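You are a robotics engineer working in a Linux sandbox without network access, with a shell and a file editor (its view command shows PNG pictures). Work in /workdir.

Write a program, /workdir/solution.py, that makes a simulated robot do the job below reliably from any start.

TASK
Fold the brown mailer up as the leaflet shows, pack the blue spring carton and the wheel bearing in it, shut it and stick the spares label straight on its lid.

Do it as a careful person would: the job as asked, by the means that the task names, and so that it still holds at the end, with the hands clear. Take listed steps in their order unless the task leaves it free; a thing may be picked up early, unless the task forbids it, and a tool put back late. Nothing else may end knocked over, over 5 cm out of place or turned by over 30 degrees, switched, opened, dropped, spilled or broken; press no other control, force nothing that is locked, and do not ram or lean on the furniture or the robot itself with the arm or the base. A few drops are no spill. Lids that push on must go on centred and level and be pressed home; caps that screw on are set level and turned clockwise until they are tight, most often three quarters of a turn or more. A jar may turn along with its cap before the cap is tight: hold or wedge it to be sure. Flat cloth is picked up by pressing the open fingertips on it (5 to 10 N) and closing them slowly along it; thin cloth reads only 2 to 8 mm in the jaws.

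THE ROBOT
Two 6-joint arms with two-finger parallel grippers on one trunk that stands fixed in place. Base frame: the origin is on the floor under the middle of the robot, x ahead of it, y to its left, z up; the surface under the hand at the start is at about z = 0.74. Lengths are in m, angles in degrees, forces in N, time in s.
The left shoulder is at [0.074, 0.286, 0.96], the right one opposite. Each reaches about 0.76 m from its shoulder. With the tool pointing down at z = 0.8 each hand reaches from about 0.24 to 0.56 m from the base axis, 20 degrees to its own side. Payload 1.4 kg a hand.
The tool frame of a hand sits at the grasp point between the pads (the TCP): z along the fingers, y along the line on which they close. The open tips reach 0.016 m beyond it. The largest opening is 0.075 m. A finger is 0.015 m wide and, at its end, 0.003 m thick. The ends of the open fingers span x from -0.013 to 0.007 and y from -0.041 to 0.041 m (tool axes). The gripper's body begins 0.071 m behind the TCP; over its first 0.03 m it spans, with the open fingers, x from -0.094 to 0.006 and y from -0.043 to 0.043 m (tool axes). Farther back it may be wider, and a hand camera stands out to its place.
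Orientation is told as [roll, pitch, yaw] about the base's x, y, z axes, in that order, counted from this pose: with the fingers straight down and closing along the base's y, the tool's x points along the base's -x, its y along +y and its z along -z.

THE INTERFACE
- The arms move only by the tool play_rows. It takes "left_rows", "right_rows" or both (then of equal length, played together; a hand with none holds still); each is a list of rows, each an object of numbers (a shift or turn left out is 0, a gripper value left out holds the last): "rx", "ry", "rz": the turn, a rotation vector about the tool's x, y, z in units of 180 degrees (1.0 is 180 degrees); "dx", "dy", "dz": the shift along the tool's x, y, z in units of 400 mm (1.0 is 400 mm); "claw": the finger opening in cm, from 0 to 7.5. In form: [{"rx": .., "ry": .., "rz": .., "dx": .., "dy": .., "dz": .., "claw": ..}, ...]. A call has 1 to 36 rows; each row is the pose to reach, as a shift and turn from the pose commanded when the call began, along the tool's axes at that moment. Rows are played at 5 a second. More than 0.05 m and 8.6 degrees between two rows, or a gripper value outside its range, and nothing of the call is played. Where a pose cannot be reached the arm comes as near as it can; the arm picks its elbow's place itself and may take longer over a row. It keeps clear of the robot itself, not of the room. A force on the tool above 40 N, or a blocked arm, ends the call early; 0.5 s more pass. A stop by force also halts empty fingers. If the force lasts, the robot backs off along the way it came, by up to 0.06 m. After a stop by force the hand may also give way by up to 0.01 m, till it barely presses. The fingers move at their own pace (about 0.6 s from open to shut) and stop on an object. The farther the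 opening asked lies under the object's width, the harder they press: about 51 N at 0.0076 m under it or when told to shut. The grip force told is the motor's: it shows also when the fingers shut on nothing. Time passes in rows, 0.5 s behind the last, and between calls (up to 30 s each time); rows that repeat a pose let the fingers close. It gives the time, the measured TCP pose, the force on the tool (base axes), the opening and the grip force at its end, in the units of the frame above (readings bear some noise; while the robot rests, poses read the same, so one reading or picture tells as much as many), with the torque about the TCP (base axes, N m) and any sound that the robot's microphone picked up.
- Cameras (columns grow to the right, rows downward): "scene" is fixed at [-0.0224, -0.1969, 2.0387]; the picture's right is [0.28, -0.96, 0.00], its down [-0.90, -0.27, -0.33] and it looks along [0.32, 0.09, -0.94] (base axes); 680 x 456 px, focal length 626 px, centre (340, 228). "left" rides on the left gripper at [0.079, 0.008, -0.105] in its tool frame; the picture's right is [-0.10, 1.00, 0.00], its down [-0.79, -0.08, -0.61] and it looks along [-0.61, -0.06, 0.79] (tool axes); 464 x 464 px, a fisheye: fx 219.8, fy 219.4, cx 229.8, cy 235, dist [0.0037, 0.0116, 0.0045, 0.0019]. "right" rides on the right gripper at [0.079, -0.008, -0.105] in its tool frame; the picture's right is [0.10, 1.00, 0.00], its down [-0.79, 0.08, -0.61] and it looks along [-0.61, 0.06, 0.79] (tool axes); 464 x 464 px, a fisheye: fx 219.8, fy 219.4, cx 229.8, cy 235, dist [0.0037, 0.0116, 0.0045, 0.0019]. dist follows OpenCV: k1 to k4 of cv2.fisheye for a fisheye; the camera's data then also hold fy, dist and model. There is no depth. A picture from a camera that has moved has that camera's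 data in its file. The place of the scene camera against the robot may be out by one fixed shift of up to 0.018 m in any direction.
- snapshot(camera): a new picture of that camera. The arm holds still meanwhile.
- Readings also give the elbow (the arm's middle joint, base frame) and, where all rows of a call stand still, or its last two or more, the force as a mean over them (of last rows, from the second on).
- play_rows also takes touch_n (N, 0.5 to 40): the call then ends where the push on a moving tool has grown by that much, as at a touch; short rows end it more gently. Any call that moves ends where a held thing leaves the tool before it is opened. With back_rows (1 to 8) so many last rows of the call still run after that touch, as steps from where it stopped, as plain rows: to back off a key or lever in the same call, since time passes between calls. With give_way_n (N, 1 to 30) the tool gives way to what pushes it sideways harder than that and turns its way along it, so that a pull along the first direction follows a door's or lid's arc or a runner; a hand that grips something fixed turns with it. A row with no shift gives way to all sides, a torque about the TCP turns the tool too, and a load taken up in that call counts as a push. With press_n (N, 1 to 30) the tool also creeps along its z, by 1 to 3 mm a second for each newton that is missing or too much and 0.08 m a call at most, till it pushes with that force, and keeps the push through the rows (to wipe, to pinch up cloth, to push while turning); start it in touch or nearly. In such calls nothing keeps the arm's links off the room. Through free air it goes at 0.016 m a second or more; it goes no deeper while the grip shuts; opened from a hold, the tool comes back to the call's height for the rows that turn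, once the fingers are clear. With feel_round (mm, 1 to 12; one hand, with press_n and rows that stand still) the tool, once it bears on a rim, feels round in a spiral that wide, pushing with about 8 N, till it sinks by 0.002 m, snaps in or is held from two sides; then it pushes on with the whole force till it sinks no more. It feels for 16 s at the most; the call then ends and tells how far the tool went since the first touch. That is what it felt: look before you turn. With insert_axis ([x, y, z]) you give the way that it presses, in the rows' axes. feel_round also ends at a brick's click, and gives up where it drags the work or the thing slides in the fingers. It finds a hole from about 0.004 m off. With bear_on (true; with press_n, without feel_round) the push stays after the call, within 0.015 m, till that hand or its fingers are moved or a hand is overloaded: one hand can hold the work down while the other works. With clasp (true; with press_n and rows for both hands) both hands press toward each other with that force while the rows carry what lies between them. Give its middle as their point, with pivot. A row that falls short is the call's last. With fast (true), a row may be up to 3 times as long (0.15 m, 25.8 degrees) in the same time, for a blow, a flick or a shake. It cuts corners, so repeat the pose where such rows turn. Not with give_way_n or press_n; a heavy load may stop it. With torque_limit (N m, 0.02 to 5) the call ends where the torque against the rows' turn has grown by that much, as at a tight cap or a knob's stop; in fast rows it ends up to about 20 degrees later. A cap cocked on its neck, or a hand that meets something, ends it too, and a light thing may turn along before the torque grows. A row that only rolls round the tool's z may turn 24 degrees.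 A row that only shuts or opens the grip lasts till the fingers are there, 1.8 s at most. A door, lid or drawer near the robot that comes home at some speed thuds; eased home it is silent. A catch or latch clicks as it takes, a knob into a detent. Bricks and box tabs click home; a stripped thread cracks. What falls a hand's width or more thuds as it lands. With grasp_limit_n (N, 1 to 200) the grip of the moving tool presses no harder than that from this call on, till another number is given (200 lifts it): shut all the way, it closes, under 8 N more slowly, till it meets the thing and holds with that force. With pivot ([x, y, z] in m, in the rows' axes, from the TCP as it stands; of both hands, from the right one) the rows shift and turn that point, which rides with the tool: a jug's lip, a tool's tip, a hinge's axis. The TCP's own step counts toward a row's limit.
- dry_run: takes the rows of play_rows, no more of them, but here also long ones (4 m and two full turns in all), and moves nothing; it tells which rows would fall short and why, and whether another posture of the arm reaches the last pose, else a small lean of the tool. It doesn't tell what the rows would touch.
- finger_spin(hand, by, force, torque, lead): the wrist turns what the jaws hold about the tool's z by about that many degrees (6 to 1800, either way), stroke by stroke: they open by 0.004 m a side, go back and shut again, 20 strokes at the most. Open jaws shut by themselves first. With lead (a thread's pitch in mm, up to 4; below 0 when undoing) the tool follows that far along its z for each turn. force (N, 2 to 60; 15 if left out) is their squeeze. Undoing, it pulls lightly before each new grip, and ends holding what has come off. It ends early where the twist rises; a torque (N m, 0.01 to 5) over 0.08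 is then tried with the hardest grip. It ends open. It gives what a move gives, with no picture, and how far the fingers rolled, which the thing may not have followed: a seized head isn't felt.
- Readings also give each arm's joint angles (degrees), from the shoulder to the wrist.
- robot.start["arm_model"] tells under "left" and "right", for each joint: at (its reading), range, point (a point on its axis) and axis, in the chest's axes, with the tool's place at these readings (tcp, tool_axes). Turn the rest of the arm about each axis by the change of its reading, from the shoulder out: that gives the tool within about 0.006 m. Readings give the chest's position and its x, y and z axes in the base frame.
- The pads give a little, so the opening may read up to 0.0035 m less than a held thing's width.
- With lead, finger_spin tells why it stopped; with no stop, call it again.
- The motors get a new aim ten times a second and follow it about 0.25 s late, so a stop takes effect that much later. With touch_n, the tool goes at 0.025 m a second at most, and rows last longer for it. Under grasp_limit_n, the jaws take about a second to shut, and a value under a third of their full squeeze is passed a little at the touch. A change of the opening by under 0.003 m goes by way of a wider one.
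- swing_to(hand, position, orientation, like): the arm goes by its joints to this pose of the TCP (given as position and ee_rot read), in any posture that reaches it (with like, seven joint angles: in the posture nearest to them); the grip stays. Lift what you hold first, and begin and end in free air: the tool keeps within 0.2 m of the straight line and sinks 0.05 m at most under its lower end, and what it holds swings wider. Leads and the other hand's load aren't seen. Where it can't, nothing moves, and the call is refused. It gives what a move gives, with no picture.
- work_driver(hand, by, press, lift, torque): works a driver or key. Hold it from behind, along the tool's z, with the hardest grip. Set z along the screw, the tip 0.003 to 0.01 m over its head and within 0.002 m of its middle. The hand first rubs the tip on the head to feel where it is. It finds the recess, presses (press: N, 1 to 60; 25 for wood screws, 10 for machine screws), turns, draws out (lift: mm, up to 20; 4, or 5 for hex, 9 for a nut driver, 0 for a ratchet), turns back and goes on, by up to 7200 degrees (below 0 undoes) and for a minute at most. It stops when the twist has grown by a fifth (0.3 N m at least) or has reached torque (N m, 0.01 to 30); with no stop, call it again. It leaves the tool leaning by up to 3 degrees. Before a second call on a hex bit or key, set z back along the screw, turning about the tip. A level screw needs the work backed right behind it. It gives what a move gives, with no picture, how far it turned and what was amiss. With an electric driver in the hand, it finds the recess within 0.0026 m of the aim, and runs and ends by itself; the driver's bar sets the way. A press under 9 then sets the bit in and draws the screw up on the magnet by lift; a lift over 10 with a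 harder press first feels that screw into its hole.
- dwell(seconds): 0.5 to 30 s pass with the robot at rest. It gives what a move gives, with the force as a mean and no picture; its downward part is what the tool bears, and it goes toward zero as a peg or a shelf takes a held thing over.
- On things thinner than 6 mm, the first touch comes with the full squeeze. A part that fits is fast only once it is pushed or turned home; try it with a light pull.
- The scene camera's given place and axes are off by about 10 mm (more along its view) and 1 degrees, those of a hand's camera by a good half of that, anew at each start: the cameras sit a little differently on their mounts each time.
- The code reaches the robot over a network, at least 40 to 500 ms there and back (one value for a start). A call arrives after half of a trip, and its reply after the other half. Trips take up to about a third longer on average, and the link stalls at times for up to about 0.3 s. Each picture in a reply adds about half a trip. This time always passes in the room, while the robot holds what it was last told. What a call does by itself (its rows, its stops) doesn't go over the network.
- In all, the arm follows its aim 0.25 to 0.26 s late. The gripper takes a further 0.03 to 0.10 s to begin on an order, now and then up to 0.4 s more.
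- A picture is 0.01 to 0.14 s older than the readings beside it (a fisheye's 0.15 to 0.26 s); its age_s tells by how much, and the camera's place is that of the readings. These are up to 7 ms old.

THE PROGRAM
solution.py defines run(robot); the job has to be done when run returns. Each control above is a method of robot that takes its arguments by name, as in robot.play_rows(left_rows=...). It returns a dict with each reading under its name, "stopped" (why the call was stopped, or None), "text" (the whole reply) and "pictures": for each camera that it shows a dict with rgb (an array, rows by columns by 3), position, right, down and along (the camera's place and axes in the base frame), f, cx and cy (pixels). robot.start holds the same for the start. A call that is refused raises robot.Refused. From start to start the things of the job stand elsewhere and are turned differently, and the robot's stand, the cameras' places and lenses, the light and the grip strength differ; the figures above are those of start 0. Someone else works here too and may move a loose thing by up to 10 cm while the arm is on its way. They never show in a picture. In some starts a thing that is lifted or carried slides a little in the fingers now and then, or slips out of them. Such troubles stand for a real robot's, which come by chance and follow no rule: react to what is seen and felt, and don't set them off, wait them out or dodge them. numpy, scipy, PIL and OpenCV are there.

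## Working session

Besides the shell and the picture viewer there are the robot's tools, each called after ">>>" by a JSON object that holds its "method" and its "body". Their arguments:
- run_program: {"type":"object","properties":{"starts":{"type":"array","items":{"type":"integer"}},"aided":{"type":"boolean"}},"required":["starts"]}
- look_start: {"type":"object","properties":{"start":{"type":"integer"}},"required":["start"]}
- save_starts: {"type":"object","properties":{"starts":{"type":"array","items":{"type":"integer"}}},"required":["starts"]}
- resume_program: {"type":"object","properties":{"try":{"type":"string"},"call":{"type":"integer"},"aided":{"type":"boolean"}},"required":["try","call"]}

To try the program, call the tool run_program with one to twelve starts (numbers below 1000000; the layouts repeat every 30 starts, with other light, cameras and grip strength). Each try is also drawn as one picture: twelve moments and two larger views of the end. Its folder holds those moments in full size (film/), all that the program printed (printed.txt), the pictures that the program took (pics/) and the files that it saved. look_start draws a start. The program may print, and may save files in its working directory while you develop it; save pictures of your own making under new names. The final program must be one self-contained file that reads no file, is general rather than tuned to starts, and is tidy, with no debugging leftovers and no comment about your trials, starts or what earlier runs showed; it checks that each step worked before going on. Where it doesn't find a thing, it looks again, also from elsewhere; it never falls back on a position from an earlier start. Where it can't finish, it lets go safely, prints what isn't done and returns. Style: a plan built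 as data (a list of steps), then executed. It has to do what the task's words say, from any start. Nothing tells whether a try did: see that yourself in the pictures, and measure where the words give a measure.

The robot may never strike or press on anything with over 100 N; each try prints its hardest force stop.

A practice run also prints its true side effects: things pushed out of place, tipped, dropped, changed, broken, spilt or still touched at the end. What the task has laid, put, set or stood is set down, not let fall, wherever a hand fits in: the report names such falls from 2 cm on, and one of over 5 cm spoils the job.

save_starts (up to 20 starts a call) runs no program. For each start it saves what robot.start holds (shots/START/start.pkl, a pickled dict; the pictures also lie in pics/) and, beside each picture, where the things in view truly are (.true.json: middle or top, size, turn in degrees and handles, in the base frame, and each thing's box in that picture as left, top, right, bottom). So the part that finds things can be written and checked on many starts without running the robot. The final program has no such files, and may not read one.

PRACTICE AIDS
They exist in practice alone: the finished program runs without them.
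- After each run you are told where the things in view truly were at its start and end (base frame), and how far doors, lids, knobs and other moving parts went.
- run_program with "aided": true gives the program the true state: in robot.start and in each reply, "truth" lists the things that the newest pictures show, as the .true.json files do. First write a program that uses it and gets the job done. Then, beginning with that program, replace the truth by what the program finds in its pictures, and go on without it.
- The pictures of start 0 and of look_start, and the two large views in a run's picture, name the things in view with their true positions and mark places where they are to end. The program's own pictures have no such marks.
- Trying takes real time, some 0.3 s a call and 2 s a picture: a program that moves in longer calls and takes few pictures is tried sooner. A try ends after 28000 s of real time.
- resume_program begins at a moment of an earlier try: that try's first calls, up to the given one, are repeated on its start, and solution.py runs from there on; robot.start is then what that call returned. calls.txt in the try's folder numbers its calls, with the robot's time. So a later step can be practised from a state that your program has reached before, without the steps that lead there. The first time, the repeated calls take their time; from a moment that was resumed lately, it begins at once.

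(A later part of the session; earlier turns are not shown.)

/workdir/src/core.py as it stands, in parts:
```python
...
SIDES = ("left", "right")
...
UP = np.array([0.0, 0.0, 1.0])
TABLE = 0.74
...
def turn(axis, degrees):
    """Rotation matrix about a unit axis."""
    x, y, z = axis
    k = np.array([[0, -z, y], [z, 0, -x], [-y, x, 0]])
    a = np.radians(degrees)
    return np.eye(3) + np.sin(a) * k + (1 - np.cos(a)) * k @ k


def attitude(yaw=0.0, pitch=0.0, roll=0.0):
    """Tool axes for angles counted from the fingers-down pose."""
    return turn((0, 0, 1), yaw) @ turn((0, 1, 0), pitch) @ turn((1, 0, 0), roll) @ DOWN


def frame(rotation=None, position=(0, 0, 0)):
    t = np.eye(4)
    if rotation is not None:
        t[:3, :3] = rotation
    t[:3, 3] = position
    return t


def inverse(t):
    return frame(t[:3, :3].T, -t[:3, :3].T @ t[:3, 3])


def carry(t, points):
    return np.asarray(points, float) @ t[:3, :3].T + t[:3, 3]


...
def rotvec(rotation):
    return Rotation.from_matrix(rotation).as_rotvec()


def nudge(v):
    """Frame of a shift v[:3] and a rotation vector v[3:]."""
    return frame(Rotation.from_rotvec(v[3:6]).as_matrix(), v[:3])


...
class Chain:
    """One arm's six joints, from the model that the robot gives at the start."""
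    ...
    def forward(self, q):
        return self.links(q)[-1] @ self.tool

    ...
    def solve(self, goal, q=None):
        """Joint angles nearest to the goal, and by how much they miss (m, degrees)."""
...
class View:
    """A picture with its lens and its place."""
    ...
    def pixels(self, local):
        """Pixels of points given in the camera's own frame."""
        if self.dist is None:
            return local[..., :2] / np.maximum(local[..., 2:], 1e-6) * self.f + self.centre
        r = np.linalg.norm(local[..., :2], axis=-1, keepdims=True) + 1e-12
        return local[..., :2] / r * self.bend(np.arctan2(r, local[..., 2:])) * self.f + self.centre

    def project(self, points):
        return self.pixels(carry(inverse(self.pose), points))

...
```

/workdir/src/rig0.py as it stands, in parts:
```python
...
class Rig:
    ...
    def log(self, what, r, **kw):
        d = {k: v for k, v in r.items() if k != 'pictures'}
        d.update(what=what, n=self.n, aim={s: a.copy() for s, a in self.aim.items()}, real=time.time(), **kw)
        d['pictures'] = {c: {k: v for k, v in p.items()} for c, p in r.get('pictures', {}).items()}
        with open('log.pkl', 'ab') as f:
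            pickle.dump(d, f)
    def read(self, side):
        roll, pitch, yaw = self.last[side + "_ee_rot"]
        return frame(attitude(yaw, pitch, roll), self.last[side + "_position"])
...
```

```bash
cd /workdir; cat > lg.py <<'E'
import pickle,sys,glob,numpy as np
np.set_printoptions(suppress=True,linewidth=200,precision=4)
def load(d):
    if not d.startswith('runs/'): d='runs/'+d
    out=[]
    with open(d+'/log.pkl','rb') as f:
        while True:
            try: out.append(pickle.load(f))
            except EOFError: break
    return out
E
python3 -c "
from lg import *
L=load('004_start7')
print(L[-1]['real']-L[0]['real'])
for d in L:
    if d.get('tag'):
        print(d['n'],d['tag'],d['t'],'aim',d['aim']['left'][:3,3],d['left_position'],d['left_ee_rot'],d['left_contact_force'],d.get('left_mean force'),d['stopped'],[ (k,d[k]) for k in d if not k.startswith(('left_','right_','chest','left joints')) and k not in ('text','t','aim','truth','pictures','stopped','what','n','real','tag','kw','sides')], len(d.get('truth',[])))
"
```

```text
176.63025975227356
29 press 32.5 aim [0.351 0.024 0.764] [0.371, 0.0252, 0.7686] [-1.6, -0.1, -0.5] [-1.2, 0.6, 0.3] [-1.23, 0.69, 0.68] None [] 16
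30 press 34.2 aim [0.351 0.024 0.759] [0.3712, 0.0248, 0.7653] [-1.6, -0.1, -0.5] [-0.3, 0.0, 0.7] [-0.31, 0.28, 0.48] None [] 16
31 press 35.9 aim [0.351 0.024 0.754] [0.3718, 0.0245, 0.7611] [-1.7, -0.2, -0.5] [-1.2, 0.9, 1.2] [-1.81, 1.41, 2.2] None [] 16
33 press 37.8 aim [0.351 0.024 0.746] [0.3718, 0.0243, 0.7606] [-1.7, -0.2, -0.5] [-1.4, 2.6, 4.2] [-1.78, 1.34, 4.93] None [] 16
34 press 39.7 aim [0.351 0.024 0.736] [0.3713, 0.0238, 0.7598] [-1.7, -0.2, -0.6] [-0.6, 1.4, 9.6] [-0.79, 1.15, 9.41] None [] 16
37 touch 43.0 aim [0.3713 0.0245 0.7709] [0.3713, 0.0245, 0.7709] [-1.6, -0.1, -0.6] [2.5, -1.1, -0.9] None stopped in row 5 (left hand): the force on the tool changed by as much as was asked; the commanded pose now lies on the row's line, as far along as the tool got [('stopped in row 5 (left hand)', "the force on the tool changed by as much as was asked; the commanded pose now lies on the row's line, as far along as the tool got")] 16
38 still 44.3 aim [0.3713 0.0245 0.7709] [0.3708, 0.0245, 0.7706] [-1.6, 0.0, -0.6] [0.4, 0.4, 0.0] [0.04, 0.21, -0.11] None [] 16
39 press_n 46.0 aim [0.3713 0.0245 0.7709] [0.3714, 0.0241, 0.7606] [-1.7, -0.1, -0.6] [-0.3, 0.0, 3.1] [-0.36, 0.32, 2.99] None [] 16
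41 up 48.0 aim [0.3713 0.0245 0.8209] [0.3701, 0.0253, 0.7956] [-1.3, 0.3, -0.6] [0.8, -0.2, -0.2] [0.9, -0.83, -0.83] None [] 16
42 short 49.3 aim [0.56 0.   0.85] [0.4615, 0.0094, 0.8165] [-1.4, -0.7, -0.5] [-3.3, 1.9, 0.4] None None [('left hand out of reach, approached as far as the arm can', 'row 3 (row 3: joint 4 at its end (1 is at the shoulder); short by 0.024 m and 0.0 degrees)')] 16
43 back 50.6 aim [0.46 0.   0.85] [0.3648, 0.0143, 0.8136] [-1.0, 0.0, -0.6] [4.4, -3.6, 0.1] None None [] 16
```

```bash
cd /workdir; cat > t_cal.py <<'E'
import sys; sys.path.insert(0,'src')
from core import *
from lg import *
half=np.array([(0,-106.5),(5,-108),(8.5,-111.5),(10,-115.5),(90,-115.5),(90,-113),(118,-111.5),(142,-99),(142,-64),(139,-61),(93,-60),(93,-58),(153,-58),(153,-53.5),(217,-52),(217,-41),(221.5,-40),(221.5,-20),(217,-19),
 (217,19),(221.5,20),(221.5,40),(217,41),(217,52),(153,53.5),(153,58),(93,58),(93,60),(139,61),(142,64),(142,99),(118,111.5),(90,113),(90,115.7),(83,118),(100,126),(118,143),(132,168),(132,203),(83,219),(82,226),(77,226),(77,260),(72,273),(60,279),(0,279)])/1000
OUT=np.vstack([half,(half*[-1,1])[::-1][1:-1]])
def samples(step=0.005):
    P,N=[],[]
    for a,b in zip(OUT,np.roll(OUT,-1,0)):
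        L=np.linalg.norm(b-a)
        if L<0.012: continue
        m=(a+b)/2
        if abs(abs(m[1])-0.059)<0.003 and abs(m[0])<0.14: continue
        n=int(L/step); t=(b-a)/L
        for k in range(n): P.append(a+(b-a)*(k+.5)/n); N.append([t[1],-t[0]])
    return np.array(P),np.array(N)
P2,N2=samples()
def brown(rgb):
    im=cv2.GaussianBlur(rgb.astype('f4'),(0,0),0.7); l=np.log(im+6)
    return l[...,0]-l[...,2], im.mean(-1)
def samp(im,uv): return cv2.remap(im,uv[...,0].astype('f4'),uv[...,1].astype('f4'),cv2.INTER_LINEAR,borderMode=cv2.BORDER_REPLICATE)
def fit(view,box,T=None,ranges=(30,20,12,7,4,3,3),dbg=None):
    rb,lum=brown(view.rgb); blue=cv2.GaussianBlur(view.rgb[...,2].astype('f4'),(0,0),0.7)
    T=view.pose.copy() if T is None else T
    for rg in ranges:
        loc=inverse(T)@box; eye=inverse(loc)[:3,3]
        face=((eye[:2]-P2)*N2).sum(1)>0
        P=np.c_[P2,np.where(face,0.0,0.003)]; Q=carry(loc,P)
        uv=view.pixels(Q); tv=view.pixels(carry(loc,P+1e-4*np.c_[-N2[:,1],N2[:,0],0*N2[:,0]]))-uv; ov=view.pixels(carry(loc,P+1e-4*np.c_[N2,0*N2[:,0]]))-uv
        n=np.c_[tv[:,1],-tv[:,0]]; n/=np.linalg.norm(n,axis=1,keepdims=True); n*=np.sign((n*ov).sum(1))[:,None]
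        s=np.arange(-rg-3,rg+3.01,0.5); g=uv[:,None]+n[:,None]*s[None,:,None]
        b=samp(blue,g); c=samp(rb,g); l=samp(lum,g)
        gr=(b[:,8:-4]-b[:,4:-8]); dc=c[:,:-12]-c[:,12:]
        sc=gr*(dc>0.15)*(l[:,12:]>l[:,:-12])*(l[:,:-12]>0.45*l[:,12:]); k=sc.argmax(1); i=np.arange(len(k))
        ok=(sc[i,k]>12)&(k>0)&(k<sc.shape[1]-1)&(Q[:,2]>0)&(np.linalg.norm(uv-view.centre,axis=1)<(225 if view.dist is not None else 999))
        k=np.clip(k,1,sc.shape[1]-2); a0,a1,a2=gr[i,k-1],gr[i,k],gr[i,k+1]
        d=s[6:-6][k]+0.5*np.clip(0.5*(a0-a2)/(a0-2*a1+a2-1e-6),-1,1)
        J=np.stack([((view.pixels(carry(inverse(nudge(e*1e-5)),Q))-uv)*n).sum(1)/1e-5 for e in np.eye(6)],1)[ok]; d=d[ok]
        x=np.zeros(6)
        for it in range(8):
            r=d-J@x; w=1/(1+(r/max(0.5,rg/6 if it>2 else rg))**2)
            H=J.T@(J*w[:,None])+np.diag([1/.02**2]*3+[1/.1**2]*3); x=np.linalg.solve(H,J.T@(w*d))
        T=T@nudge(x)
    r=d-J@x
    if dbg is not None:
        im=cv2.resize(view.rgb[...,::-1],None,fx=2,fy=2)
        for p,o in zip(uv,ok): cv2.circle(im,(int(p[0]*2+.5),int(p[1]*2+.5)),1,(0,255,0) if o else (0,0,255),-1)
        dbg.append(im)
    return T,int((np.abs(r)<1).sum()),np.median(np.abs(r)),np.linalg.inv(H)
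def boxof(truth):
    T={x['name']:x for x in truth}; m=T['brown mailer']; c=np.array(m['centre'])[:2]
    ref={'left inner wall':(-188.2,0),'right inner wall':(188.2,0),'front wall':(0,-85.7),'back wall':(0,86.2),'lid':(0,170.4),'left front ear':(-114.8,-84.6),'right front ear':(114.8,-84.6),'left back ear':(-114.8,84.6),'right back ear':(114.8,84.6),'left outer wall':(-123,0),'right outer wall':(123,0)}
    A=[(0,0)];B=[c]
    for k,v in ref.items():
        if 'brown mailer '+k in T and abs(T['brown mailer '+k]['now'])<2: A.append(np.array(v)/1000); B.append(T['brown mailer '+k]['centre'][:2])
    A=np.array(A)@[1,1j];B=np.array(B)@[1,1j]; z=((B-B.mean())*np.conj(A-A.mean())).sum(); z=z/abs(z) if len(A)>2 else np.exp(1j*np.radians(m['yaw'])); o=B.mean()-z*A.mean()
    return frame(turn(UP,np.degrees(np.angle(z))),[o.real,o.imag,TABLE])
if __name__=='__main__':
  res={}
  for run in ['004_start7','004_start6','004_start16','004_start12']:
    L=load(run); box=boxof(L[0]['truth']); print(run); dbg=[]; last=L[0]; res[run]=[]
    for d in L[1:]:
        if d['what']=='play':
            last=d
            for k in d:
                if 'reach' in k or 'short' in k: print('   ',d['n'],k,d[k])
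        for s,p in d['pictures'].items():
            if s=='scene': continue
            v=View(p); T,n,med,C=fit(v,box,dbg=dbg)
            r,pi,y=last[s+'_ee_rot']; tool=frame(attitude(y,pi,r),last[s+'_position'])
            tt=T@inverse(v.pose)@tool
            res[run].append(dict(side=s,T=T,C=C,n=n,view=v,tool=tool,q=np.array(last[s+'_joint angles']),f=last[s+'_contact_force'],tag=last['tag'],box=box,k=d['n']))
            if run[-2:] in('t7','12'): print(d['n'],s,n,round(med,2),np.round(last[s+'_joint angles']).astype(int),'dTCP',((tt[:3,3]-tool[:3,3])*1000).round(1),'rot',np.degrees(rotvec(tt[:3,:3]@tool[:3,:3].T)).round(1))
    if run=='004_start7': cv2.imwrite('v/a.png',cv2.resize(np.vstack([np.hstack([dbg[i] for i in (0,1,3)]),np.hstack([dbg[i] for i in (6,7,13)])]),None,fx=.6,fy=.6,interpolation=cv2.INTER_AREA))
  pickle.dump(res,open('v/cal.pkl','wb'))
E
python3 t_cal.py
```

```text
004_start7
4 left 230 0.25 [35 25  0 85 70 90 34] dTCP [ 3.6 -0.9  3.7] rot [ 2.2 -0.8 -0.9]
6 left 165 0.27 [43 41  0 81 58 89 43] dTCP [5.  3.  1.8] rot [ 2.  -0.9 -1. ]
8 left 129 0.2 [37 48  0 77 45 91  7] dTCP [ 1.3 -2.1  3.7] rot [ 2.4 -0.7 -0.6]
10 left 116 0.16 [ 39  39   0  96  24  78 -28] dTCP [1.7 1.4 1.4] rot [ 1.9 -1.1 -0.2]
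12 left 100 0.19 [ 49  41   0  93  20  75 -28] dTCP [ 1.3  4.1 -0.1] rot [ 1.2 -1.5 -0.1]
14 left 130 0.26 [ 46  28   0 113  39  90 -44] dTCP [ 1.1 -1.8  3.8] rot [ 1.4 -1.  -1. ]
16 left 137 0.3 [ 51  41   0  97  57 102 -37] dTCP [ 3.5 -3.3  3.7] rot [ 1.3 -1.  -1. ]
18 left 134 0.29 [ 29  27   0 127   8  60  33] dTCP [ 3.4  1.8 -0.3] rot [ 2.3 -0.9 -0.3]
20 left 113 0.2 [22 39  0 93 18 80 20] dTCP [ 0.7 -1.1  1.9] rot [ 2.4 -0.4  0.1]
    21 left hand out of reach, approached as far as the arm can row 6 (row 6: the arm would meet the robot's body; short by 0.02 m and 2.0 degrees)
22 left 197 0.16 [ 51  19   0 128  16 108  48] dTCP [3.4 0.5 2.7] rot [ 2.5 -1.2 -0.4]
24 left 157 0.22 [ 30  32   0 101  46  89  60] dTCP [3.6 1.4 2.6] rot [ 2.5 -0.4 -0.8]
26 left 178 0.27 [41 43  0 77 58 89 41] dTCP [4.6 1.7 1.4] rot [ 2.2 -1.  -0.9]
28 left 123 0.28 [37 49  0 81 48 89 37] dTCP [4.3 0.  1.6] rot [ 2.5 -0.8 -0.8]
32 left 139 0.28 [37 51  0 82 46 89 37] dTCP [4.9 0.5 1.7] rot [ 2.5 -0.8 -0.8]
35 left 138 0.29 [37 51  0 82 46 89 37] dTCP [5.6 1.5 2.6] rot [ 2.5 -0.8 -0.7]
40 left 137 0.33 [37 51  0 82 46 89 37] dTCP [5.1 1.3 1.9] rot [ 2.5 -0.9 -0.7]
    42 left hand out of reach, approached as far as the arm can row 3 (row 3: joint 4 at its end (1 is at the shoulder); short by 0.024 m and 0.0 degrees)
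46 right 221 0.21 [35 25  0 85 70 90 35] dTCP [-1.8 -0.5 -4.8] rot [-2.3 -0.   1.8]
48 right 176 0.26 [43 41  0 82 58 90 43] dTCP [-1.1 -3.9 -6.8] rot [-2.4 -0.2  1.8]
50 right 135 0.26 [37 48  0 77 46 92  7] dTCP [-0.6 -4.4 -6.8] rot [-2.5 -0.3  2. ]
52 right 117 0.1 [ 39  38   0  98  24  78 -28] dTCP [ 1.4 -7.6 -8.6] rot [-2.5 -1.3  1.2]
54 right 113 0.17 [ 49  40   0  94  20  76 -27] dTCP [  1.6  -6.8 -10.8] rot [-2.2 -2.1  0.8]
56 right 119 0.23 [ 45  28   0 114  39  90 -45] dTCP [ 2.8 -4.4 -3. ] rot [-2.3 -0.9  2. ]
58 right 150 0.3 [ 51  41   0  98  57 103 -37] dTCP [ 4.8 -4.8 -2.2] rot [-2.2 -0.6  1.9]
60 right 143 0.18 [ 28  26   0 127  10  60  33] dTCP [-2.5 -0.7 -7.8] rot [-2.3 -0.9  1.6]
62 right 131 0.23 [21 37  0 96 17 80 19] dTCP [-1.8 -0.1 -7.3] rot [-2.9 -0.1  1.3]
64 right 196 0.18 [ 54  18   0 128  19 110  51] dTCP [ 1.3 -5.2 -7.3] rot [-3.1 -0.4  1.3]
66 right 149 0.29 [ 32  29   0 106  45  91  62] dTCP [-2.2 -0.  -4.9] rot [-2.4  0.3  1.9]
68 right 187 0.24 [43 40  0 82 57 90 44] dTCP [ 0.1 -4.2 -7.3] rot [-2.4 -0.4  1.7]
004_start6
    21 left hand out of reach, approached as far as the arm can row 6 (row 6: the arm would meet the robot's body; short by 0.019 m and 2.0 degrees)
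    42 left hand out of reach, approached as far as the arm can row 3 (row 3: joint 4 at its end (1 is at the shoulder); short by 0.017 m and 0.0 degrees)
    63 right hand out of reach, approached as far as the arm can row 6 (row 6: the arm would meet the robot's body; short by 0.023 m and 2.0 degrees)
004_start16
    21 left hand out of reach, approached as far as the arm can row 6 (row 6: the arm would meet the robot's body; short by 0.018 m and 2.0 degrees)
    42 left hand out of reach, approached as far as the arm can row 3 (row 3: joint 4 at its end (1 is at the shoulder); short by 0.04 m and 0.0 degrees)
    63 right hand out of reach, approached as far as the arm can row 6 (row 6: the arm would meet the robot's body; short by 0.013 m and 1.0 degrees)
004_start12
4 left 232 0.19 [35 24  0 86 69 89 35] dTCP [ 1.1  6.4 -5.5] rot [0.4 0.4 4.4]
6 left 188 0.29 [44 40  0 83 58 89 44] dTCP [ 2.5  8.5 -7.5] rot [0.8 0.3 4.4]
8 left 139 0.22 [37 47  0 78 45 91  7] dTCP [ 2.   7.2 -6.5] rot [0.  1.3 3.6]
10 left 119 0.12 [ 39  39   0  97  23  78 -28] dTCP [ 1.7  7.8 -8.5] rot [0.5 2.5 4. ]
12 left 91 0.17 [ 49  41   0  92  21  75 -28] dTCP [  2.1   7.9 -10.7] rot [0.8 2.4 3.9]
14 left 114 0.17 [ 46  28   0 113  39  90 -45] dTCP [ 1.4  6.1 -6.5] rot [1.3 0.9 4.2]
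16 left 148 0.34 [ 51  42   0  97  57 102 -37] dTCP [ 4.4  7.3 -5.4] rot [ 1.5 -0.8  4.5]
18 left 156 0.19 [ 29  26   0 127   8  60  34] dTCP [ 1.3  2.5 -8. ] rot [0.7 3.  3.3]
20 left 123 0.23 [22 39  0 93 18 80 20] dTCP [ 3.5  5.2 -7.6] rot [-1.8  2.4  2.5]
22 left 201 0.18 [ 54  18   0 128  18 109  50] dTCP [ 5.   8.6 -7.8] rot [-0.7  0.2  3.8]
24 left 197 0.26 [ 32  29   0 105  46  90  62] dTCP [ 1.   5.7 -6. ] rot [0.7 0.1 4.1]
26 left 197 0.29 [43 41  0 81 58 90 43] dTCP [ 2.5  8.1 -7.9] rot [0.7 0.2 4.3]
28 left 147 0.25 [31 45  0 88 46 90 31] dTCP [ 1.4  6.  -5.7] rot [0.4 0.5 4.1]
32 left 68 0.28 [31 48  0 89 43 90 31] dTCP [  3.2 -14.5   6. ] rot [4.5 7.2 9.4]
35 left 70 0.34 [31 48  0 89 43 90 31] dTCP [  3.3 -14.5   6.8] rot [4.5 7.2 9.5]
40 left 69 0.32 [31 48  0 89 43 90 31] dTCP [  3.6 -15.    6. ] rot [4.6 7.3 9.7]
    42 left hand out of reach, approached as far as the arm can row 3 (row 3: joint 4 at its end (1 is at the shoulder); short by 0.014 m and 0.0 degrees)
46 right 229 0.23 [35 26  0 86 68 90 35] dTCP [-4.3 -5.8  5.6] rot [-0.7  1.3  1.4]
48 right 174 0.25 [44 42  0 80 58 90 44] dTCP [-2.9 -7.2  5. ] rot [-1.1  1.3  1.4]
50 right 167 0.27 [37 48  0 78 45 91  7] dTCP [-4.5 -9.2  3.6] rot [-1.4  1.7  1.7]
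52 right 191 0.14 [ 39  40   0  96  24  78 -28] dTCP [ -0.4 -14.1  -1.3] rot [-2.   1.3  1.6]
54 right 116 0.1 [ 49  42   0  93  20  75 -27] dTCP [  0.8 -17.6  -3.5] rot [-2.7  1.1  1.7]
56 right 179 0.18 [ 46  28   0 114  38  90 -44] dTCP [  2.7 -10.4   5.8] rot [-1.8  1.6  1.6]
58 right 147 0.24 [ 51  42   0  97  57 102 -37] dTCP [ 5.1 -8.   8. ] rot [-1.9  1.5  1. ]
60 right 127 0.14 [ 29  27   0 127   9  60  33] dTCP [ -5.2 -10.1   1.7] rot [-0.8  0.8  1.5]
62 right 138 0.24 [22 40  0 94 16 80 20] dTCP [-10.2  -6.    0.2] rot [-1.6  1.4  1.5]
    63 right hand out of reach, approached as far as the arm can row 6 (row 6: the arm would meet the robot's body; short by 0.022 m and 2.0 degrees)
64 right 203 0.15 [ 50  20   0 127  16 107  47] dTCP [ -4.9 -10.1  -0.9] rot [-1.8  1.1  1.7]
66 right 136 0.17 [ 30  33   0 101  45  89  60] dTCP [-5.7 -2.3  5.5] rot [-0.9  1.1  1.5]
68 right 213 0.25 [41 44  0 76 59 89 41] dTCP [-3.6 -7.5  5.1] rot [-1.1  1.3  1.4]
```

View /workdir/v/a.png

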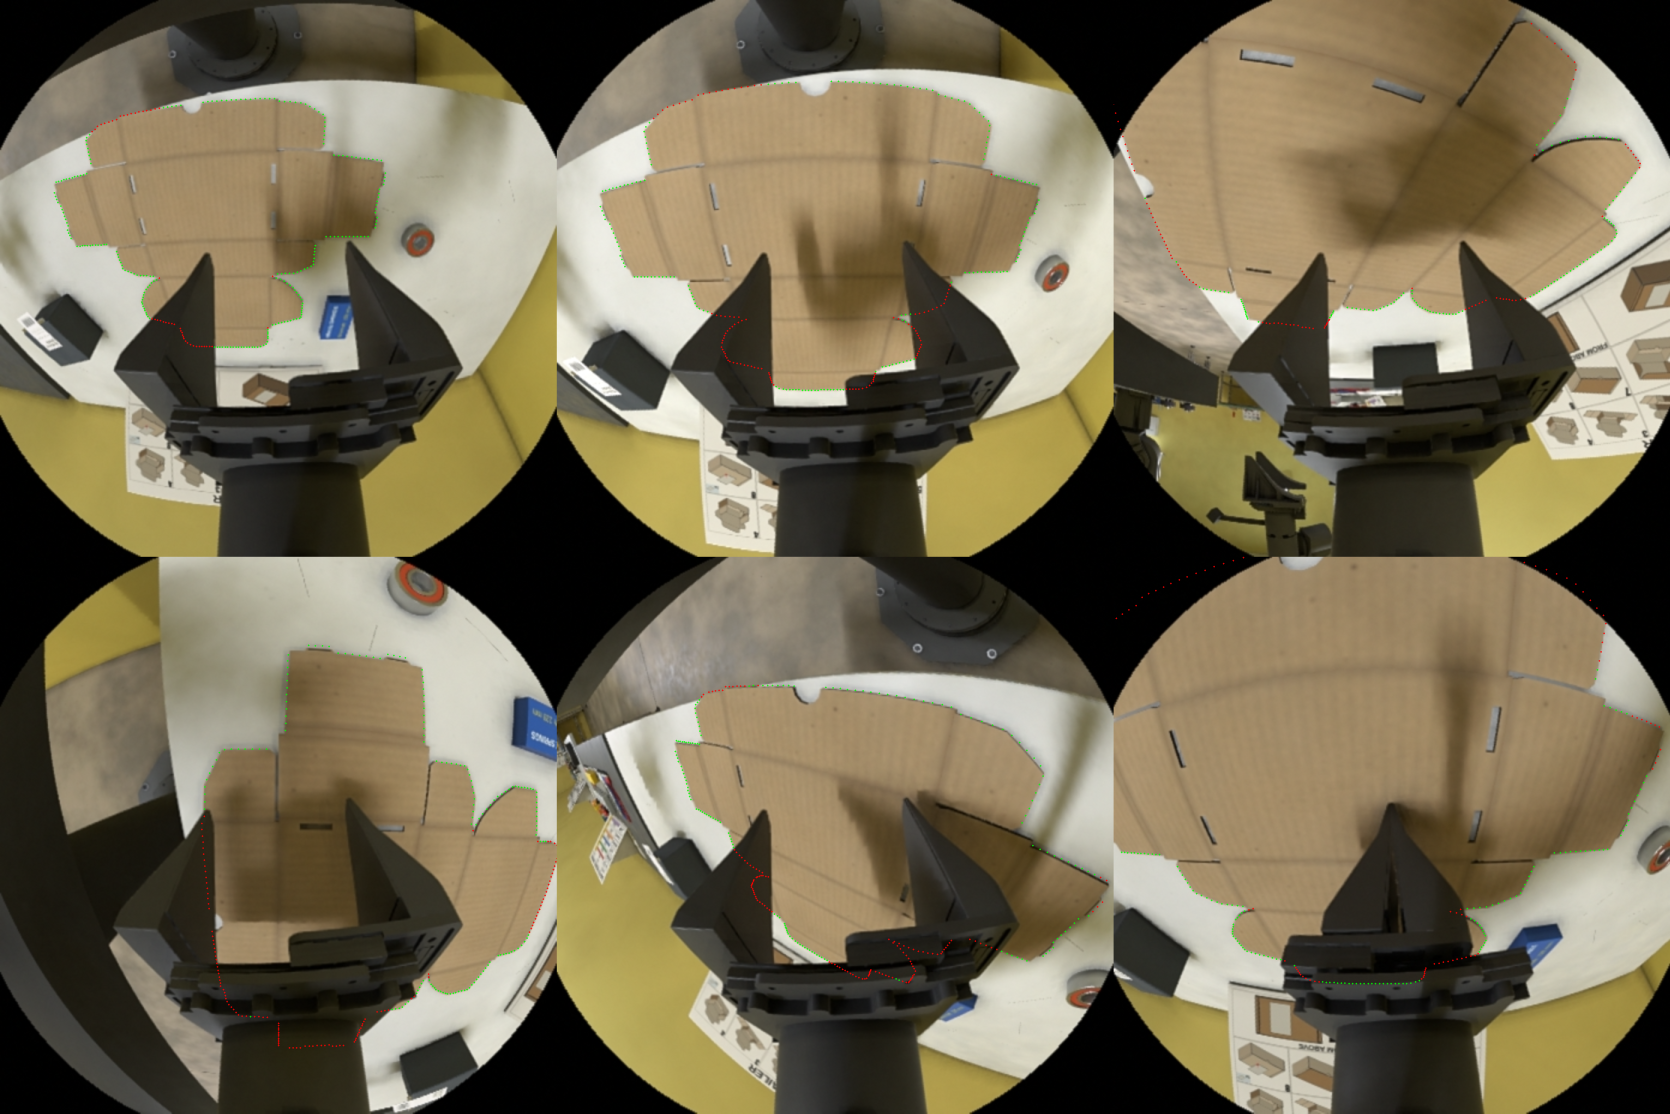

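```bash
cd /workdir; cat > t_cal2.py <<'E'
import sys; sys.path.insert(0,'src')
from core import *
from lg import *
from scipy.optimize import least_squares
res=pickle.load(open('v/cal.pkl','rb'))
def grav(ch,q):
    links=ch.links(q); P=[carry(t,p) for t,p in zip(links,ch.points)]; A=[t[:3,:3]@a for t,a in zip(links,ch.axes)]
    tool=links[-1]@ch.tool
    coms=[(1,1.47,(P[1]+P[2])/2),(2,0.98,(P[2]+P[3])/2),(3,0.47,(P[3]+P[4])/2),(4,0.4,P[5]),(5,0.55,carry(tool,[-0.04,0,-0.085]))]
    return np.array([sum(np.cross(c-P[j],[0,0,-9.81*m])@A[j] for k,m,c in coms if k>=j) for j in range(6)])
for run,D in res.items():
  L=load(run)
  for s in SIDES:
    ch=Chain(L[0],s); E=[d for d in D if d['side']==s and d['n']>100 and not d['tag'].startswith('press')]
    Q=np.array([d['q'][ch.keep] for d in E]); G=np.array([grav(ch,q) for q in Q])
    def pred(x,d,q,g):
        dq=x[:6]+x[12:18]*g; m=inverse(d['tool'])@d['view'].pose
        tool=nudge(x[18:24])@ch.forward(q+dq)@inverse(ch.forward(q))@d['tool']
        return tool,tool@m@nudge(x[6:12])
    def r(x,pri,raw=False):
        o=[]
        for d,q,g in zip(E,Q,G):
            tool,c=pred(x,d,q,g); tt=d['T']@inverse(c)@tool
            o.append(np.r_[(tt[:3,3]-tool[:3,3])*1000,np.degrees(rotvec(tt[:3,:3]@tool[:3,:3].T))*4])
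        if raw: return np.array(o)
        return np.r_[np.ravel(o),x/pri]
    for name,pri in (('off',np.r_[[3]*6,[.004]*3,[.01]*3,[1e-6]*6,[1e-6]*6]),('sag',np.r_[[3]*6,[.004]*3,[.01]*3,[1]*6,[1e-6]*6]),('base',np.r_[[3]*6,[.004]*3,[.01]*3,[1]*6,[.01]*6])):
        f=least_squares(r,np.zeros(24),args=(pri,),x_scale=pri); e=r(f.x,pri,True); x=f.x
        print(run[4:],s[0],name,len(E),'rms',np.sqrt((e**2).mean(0)).round(1),'dq',x[:6].round(1),'m',(x[6:9]*1000).round(1),np.degrees(x[9:12]).round(1),'sag',x[13:17].round(2))
E
python3 t_cal2.py
```

```text
start7 l off 12 rms [1.  1.3 0.7 0.7 0.4 0.7] dq [ 0.4  0.8 -1.1  1.   1.8 -0.5] m [-1.8  3.6 -1.3] [-0.2  0.3  0.3] sag [-0. -0.  0.  0.]
start7 l sag 12 rms [0.9 1.4 0.6 0.6 0.6 0.8] dq [ 0.4  0.8 -0.8  1.2  1.8 -0.5] m [-1.9  3.  -0.8] [-0.3  0.3  0.3] sag [-0.   -0.1   0.41  0.08]
start7 l base 12 rms [0.6 1.1 0.5 0.5 0.3 0.4] dq [ 0.1 -1.2  0.7  0.9  1.3 -0.6] m [-1.5  3.6 -1.1] [-0.3  0.3  0.3] sag [ 0.08 -0.08  0.37  0.36]
start7 r off 12 rms [0.9 1.7 1.1 0.6 0.5 1.1] dq [ 0.2  1.2 -0.7  0.4  1.7 -1.7] m [ 2.1 -2.6 -1.3] [ 0.4 -0.2 -0.3] sag [-0. -0.  0. -0.]
start7 r sag 12 rms [0.8 1.7 1.1 0.5 0.7 1.1] dq [ 0.2  1.5 -0.8  0.4  1.7 -1.7] m [ 2.2 -2.8 -1.4] [ 0.3 -0.2 -0.3] sag [-0.04 -0.01  0.2  -0.47]
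start7 r base 12 rms [0.6 1.1 0.6 0.5 0.6 0.7] dq [-0.2  0.   0.5  0.2  0.9 -1.7] m [ 1.6 -2.  -1.4] [ 0.2 -0.3 -0.4] sag [ 0.03  0.05  0.15 -0.06]
start6 l off 12 rms [0.9 1.4 0.8 0.7 0.8 1.1] dq [ 0.1 -0.   0.8 -1.2  0.8  1.3] m [-2.4 -3.1  6.9] [-0.1 -0.2 -0. ] sag [0. 0. 0. 0.]
start6 l sag 12 rms [0.8 1.2 0.9 0.8 0.8 1.1] dq [ 0.  -0.2  0.3 -1.2  0.8  1.3] m [-2.5 -3.3  7.5] [-0.1 -0.2 -0. ] sag [0.   0.14 0.17 0.24]
start6 l base 12 rms [0.8 1.  0.5 0.8 0.7 1.1] dq [-0.4  0.7 -0.5 -0.6  0.4  1. ] m [-2.5 -3.1  7.6] [-0.1 -0.2 -0. ] sag [-0.    0.05  0.36 -0.19]
start6 r off 11 rms [1.6 2.6 1.3 0.8 0.9 1.1] dq [-0.6  2.  -2.6  2.9  1.  -3. ] m [ 2.2  4.5 -8.8] [-0.1  0.1 -0.2] sag [-0. -0.  0. -0.]
start6 r sag 11 rms [1.  2.4 1.1 1.  0.6 1.1] dq [-0.7  2.3 -2.   3.   1.  -3.1] m [ 2.5  3.3 -8. ] [-0.1  0.1 -0.2] sag [-0.03 -0.2   0.87 -1.29]
start6 r base 11 rms [0.4 1.1 0.5 0.5 0.4 0.5] dq [-0.6 -1.   0.9  2.   0.  -2.6] m [ 1.7  4.9 -8.3] [-0.3 -0.1 -0.3] sag [ 0.07  0.01  0.49 -0.07]
start16 l off 13 rms [0.9 1.4 1.7 0.7 0.9 0.8] dq [-0.3  0.1  0.4 -0.5  0.2  0.1] m [0.1 5.9 5.8] [0.5 0.3 0.2] sag [0. 0. 0. 0.]
start16 l sag 13 rms [0.9 1.4 1.6 0.7 0.9 0.8] dq [-0.3 -0.7  0.7 -0.5  0.2  0.1] m [0.1 5.3 6.6] [0.5 0.3 0.2] sag [ 0.06 -0.08  0.3   0.21]
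start16 l base 13 rms [0.8 1.2 1.  0.8 1.  0.6] dq [-0.5 -0.6  0.7 -0.5 -0.6  0.1] m [0.5 5.5 6.9] [0.5 0.3 0.2] sag [ 0.07 -0.02  0.33  0.38]
start16 r off 8 rms [1.9 2.9 1.  1.  0.7 1.4] dq [-0.9  1.  -1.6  3.2  0.8  0. ] m [ 1.5  1.3 -0.8] [-0.3  0.6  0.4] sag [-0. -0.  0. -0.]
start16 r sag 8 rms [1.6 2.3 0.9 1.5 0.4 1.4] dq [-0.8  1.3 -0.4  3.6  0.9  0.1] m [ 1.1 -0.  -0. ] [-0.5  0.7  0.5] sag [-0.02 -0.42  1.02 -1.52]
start16 r base 8 rms [0.7 0.6 0.6 0.5 0.4 0.8] dq [-0.  -0.4  0.9  2.3  0.   1.1] m [ 1.6  1.5 -3.8] [-0.8  0.5  0.4] sag [ 0.03 -0.04  0.48  0.13]
start12 l off 12 rms [0.9 1.2 0.9 1.1 0.8 1.7] dq [-0.6  0.4 -0.2  0.8  0.7  3.2] m [ 4.  -2.9  4.1] [ 0.1 -0.4 -0.7] sag [-0. -0.  0. -0.]
start12 l sag 12 rms [0.7 1.1 0.8 1.2 0.5 1.6] dq [-0.6  0.8 -0.3  0.9  0.7  3.2] m [ 3.8 -3.4  4.4] [ 0.1 -0.4 -0.7] sag [-0.04 -0.01  0.42 -0.74]
start12 l base 12 rms [0.7 0.9 0.4 0.8 0.4 1.3] dq [-0.4  0.1 -0.   1.4 -0.   3.7] m [ 3.8 -2.3  3.1] [-0.1 -0.3 -0.6] sag [ 0.04 -0.04  0.38 -0.23]
start12 r off 12 rms [1.3 1.9 1.3 1.  1.  0.8] dq [-0.4  1.1 -1.   1.7  0.7 -1.9] m [-0.6  1.2 -9.3] [0.3 0.6 0.5] sag [-0.  0.  0. -0.]
start12 r sag 12 rms [0.9 1.7 1.2 1.  0.6 0.8] dq [-0.5  1.  -0.7  1.9  0.6 -2. ] m [-0.3 -0.5 -7.6] [0.3 0.6 0.4] sag [-0.   -0.14  1.1  -0.53]
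start12 r base 12 rms [0.6 0.6 0.6 0.5 0.4 0.4] dq [-0.2 -2.1  1.4  1.5 -0.2 -1.4] m [-0.7  1.  -8.5] [0.2 0.5 0.3] sag [ 0.1  -0.02  0.78  0.3 ]
```

```bash
cd /workdir; cat > t_tip.py <<'E'
import sys; sys.path.insert(0,'src')
from core import *
from lg import *
rows=[]
for i in (0,2,5,9):
    s=pickle.load(open(f'shots/{i}/start.pkl','rb')); row=[]
    for side in SIDES:
        v=View(s['pictures'][side]); r,p,y=s[side+'_ee_rot']; tool=frame(attitude(y,p,r),s[side+'_position'])
        if i==0: print((inverse(tool)@v.pose).round(4))
        im=cv2.resize(v.rgb[180:290,120:340,::-1],None,fx=3.5,fy=3.5,interpolation=cv2.INTER_CUBIC); im=(255*(im/255.)**0.6).astype('u1')
        for g in (1,-1):
            for x,z in ((0.007,0.011),(-0.005,0.016),(0,0)):
                u=v.project(carry(tool,[x,g*0.039,z])); cv2.circle(im,(int((u[0]+.5-120)*3.5),int((u[1]+.5-180)*3.5)),2,(0,0,255),-1)
        row.append(im)
    rows.append(np.hstack(row))
cv2.imwrite('v/a.png',np.vstack(rows[:3]))
E
python3 t_tip.py
```

```text
[[-0.0983 -0.7858 -0.6107  0.0794]
 [ 0.9952 -0.077  -0.061   0.0069]
 [ 0.0009 -0.6137  0.7895 -0.1042]
 [ 0.      0.      0.      1.    ]]
[[ 0.097  -0.7859 -0.6106  0.0803]
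 [ 0.9953  0.0771  0.0589 -0.0079]
 [ 0.0008 -0.6135  0.7897 -0.1055]
 [ 0.      0.      0.      1.    ]]
```

View /workdir/v/a.png

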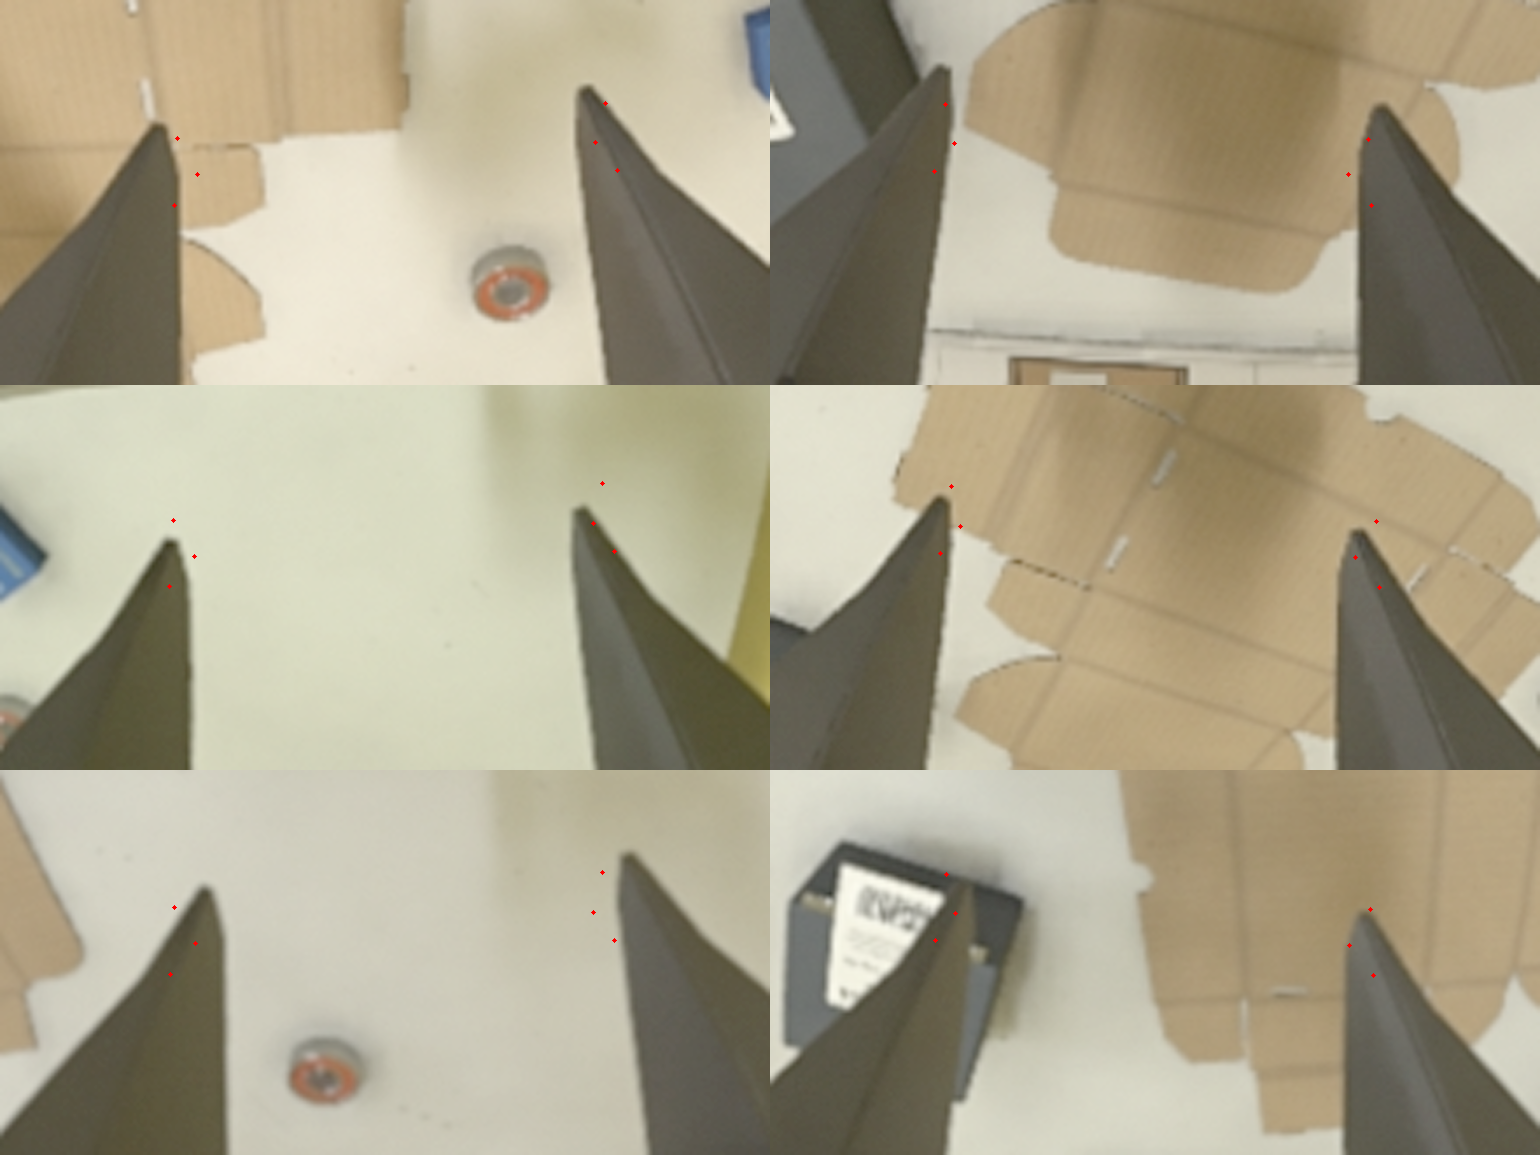

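```bash
cd /workdir; cat > src/tips.py <<'E'


# Outlines of the two open fingertips in the left hand's picture, in pixels from each tip's end.
TIP_OUTLINES = ([(5.0, 30.0), (4.8, 14.0), (1.8, 0.6), (-1.8, 0.0), (-18.8, 28.0)],
                [(19.5, 27.5), (1.8, 0.0), (-1.9, 0.7), (-2.3, 16.0), (-0.8, 30.0)])
TIP_CORNER = np.array([0.0068, 0.0392, 0.0105])


def sample(image, pixels):
    return cv2.remap(image, pixels[..., 0].astype("f4"), pixels[..., 1].astype("f4"),
                     cv2.INTER_LINEAR, borderMode=cv2.BORDER_REPLICATE)


def find_tip(shade, outline, guess):
    """Pixel of a dark fingertip's end near the guess, and how well its outline stands out."""
    points, normals = [], []
    for a, b in zip(outline[:-1], outline[1:]):
        length = np.linalg.norm(b - a)
        count = int(length) if length > 5 else 14
        points += [a + (b - a) * (k + 0.5) / count for k in range(count)]
        normals += [np.array([a[1] - b[1], b[0] - a[0]]) / length] * count
    points, normals = np.array(points), np.array(normals)
    normals *= np.sign(((points - [0, 20]) * normals).sum(1).mean())
    best = np.asarray(guess, float)
    for reach, step in ((26, 1.0), (1.5, 0.15)):
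        ticks = np.arange(-reach, reach + step / 2, step)
        shifts = best + np.stack(np.meshgrid(ticks, ticks), -1).reshape(-1, 2)
        at = shifts[:, None] + points
        inner, outer = sample(shade, at - 0.8 * normals), sample(shade, at + 0.8 * normals)
        score = (np.clip(outer - inner, -0.2, None) / (outer + inner + 10)).mean(1) if step == 1 else (outer - inner).mean(1)
        if step == 1:
            quality = score.max()
        best = shifts[score.argmax()]
    return best, quality


def find_tips(view, mount, side):
    """Pixels of the two open fingertips; the first is the one on the tool's -y."""
    shade = cv2.GaussianBlur(view.rgb[..., :2].astype("f4").mean(-1), (0, 0), 0.6)
    outlines = [np.array(o) for o in TIP_OUTLINES]
    if side == "right":
        outlines = [o * [-1, 1] for o in outlines[::-1]]
    corners = np.array([TIP_CORNER * [1, -1, 1], TIP_CORNER])
    guesses = view.pixels(carry(inverse(mount), corners))
    found = [find_tip(shade, o, g) for o, g in zip(outlines, guesses)]
    return np.array([f[0] for f in found]), min(f[1] for f in found), corners
E
cat > t_tip.py <<'E'
exec(open('src/core.py').read()+open('src/tips.py').read())
from lg import *
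from scipy.optimize import least_squares
def mountfit(v,m,side):
    px,q,cor=find_tips(v,m,side)
    f=least_squares(lambda x:np.r_[(v.pixels(carry(inverse(frame(None,x[:3])@m@nudge(np.r_[0,0,0,x[3:]])),cor))-px).ravel()/.3,x[:3]/.005,x[3:]/.006],np.zeros(6),x_scale=.01)
    return px,q,f.x,f.cost
X=[];ims=[]
for i in range(30):
    s=pickle.load(open(f'shots/{i}/start.pkl','rb'))
    for side in SIDES:
        v=View(s['pictures'][side]); r,p,y=s[side+'_ee_rot']; tool=frame(attitude(y,p,r),s[side+'_position']); m=inverse(tool)@v.pose
        px,q,x,c=mountfit(v,m,side); X.append(np.r_[x[:3]*1000,q,c,side=='left',m[:3,3]*1000])
        for u in px:
            im=cv2.resize(cv2.getRectSubPix(v.rgb[...,::-1].copy(),(21,21),tuple(u)),None,fx=4,fy=4,interpolation=cv2.INTER_CUBIC); im[41:43,41:43]=(0,0,255); ims.append(im)
X=np.array(X); print(X[:8].round(2)); ok=X[:,3]>0.12
for sd in (0,1): k=ok&(X[:,5]==sd); print(k.sum(),X[k].mean(0).round(2),X[k].std(0).round(2))
print(np.sort(X[:,3])[:10], np.sort(X[:,4])[-5:])
cv2.imwrite('v/a.png',np.vstack([np.hstack(ims[k:k+20]) for k in range(0,120,20)]))
for run in ['004_start7','004_start6','004_start16','004_start12']:
    L=load(run); o={s:[] for s in SIDES}
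    for d in L:
        if d['what']!='snap': last=d
        for s,p in d['pictures'].items():
            if s=='scene' or last[s+'_finger_gap']<0.07: continue
            v=View(p); r,pi,y=last[s+'_ee_rot']; m=inverse(frame(attitude(y,pi,r),last[s+'_position']))@v.pose
            px,q,x,c=mountfit(v,m,s); 
            if q>0.12: o[s].append(np.r_[x[:3]*1000,m[:3,3]*1000])
    for s in SIDES: print(run,s,np.median(o[s],0).round(1),np.std(o[s],0).round(2))
E
python3 t_tip.py
```

```text
[[  -2.59    3.38   -3.69    0.24    0.66    1.     79.4     6.87 -104.24]
 [  -7.63   -0.15   -1.85    0.2     1.32    0.     80.32   -7.85 -105.5 ]
 [   1.83    1.29   -6.8     0.22    1.08    1.     79.76    8.13 -104.28]
 [  -0.38    3.99   -3.6     0.17    0.7     0.     78.98   -6.86 -105.25]
 [   6.66    2.88   -5.26    0.27    1.98    1.     78.11    7.36 -104.33]
 [   3.13    2.44   -3.68    0.28    0.6     0.     79.05   -9.06 -105.58]
 [  -2.8     0.49  -10.03    0.18    2.22    1.     79.75    8.45 -104.46]
 [   1.75    0.09  -11.61    0.19    2.81    0.     78.92   -7.28 -105.41]]
30 [   1.25    0.87   -6.99    0.19    2.5     0.     79.18   -7.83 -105.41] [3.76 2.69 4.08 0.03 1.58 0.   0.62 0.71 0.16]
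29 [   0.59    0.6    -6.09    0.21    2.57    1.     79.18    7.74 -104.4 ] [4.18 2.99 4.75 0.03 2.15 0.   0.56 0.48 0.16]
[0.1118 0.1479 0.1613 0.1629 0.1638 0.1645 0.1655 0.1663 0.1665 0.1693] [ 5.98    6.8389  8.0058  9.918  12.0154]
004_start7 left [  -2.4   -2.    -9.1   79.5    8.4 -104.5] [0.6  0.52 0.18 0.61 0.5  0.1 ]
004_start7 right [   3.8    0.3   -2.1   78.4   -8.2 -105.5] [0.72 0.38 0.67 0.55 0.36 0.24]
004_start6 left [  -1.3   -2.9    3.1   78.8    7.7 -104.5] [0.91 0.59 2.16 0.3  0.39 0.23]
004_start6 right [   0.6    1.8  -14.2   79.5   -8.3 -105.4] [0.44 0.58 0.37 0.3  0.58 0.25]
004_start16 left [  -7.2    1.2   -2.9   79.9    7.5 -104.5] [0.44 0.31 0.23 0.43 0.29 0.14]
004_start16 right [   1.     2.9   -9.9   79.3   -7.1 -105.2] [0.75 0.52 0.31 0.67 0.39 0.26]
004_start12 left [   0.4    2.5   -1.3   78.9    8.4 -104.5] [0.47 0.4  0.61 0.5  0.26 0.22]
004_start12 right [   7.    -0.1  -10.4   78.1   -8.  -105.3] [0.46 1.08 0.32 0.43 1.   0.25]
```

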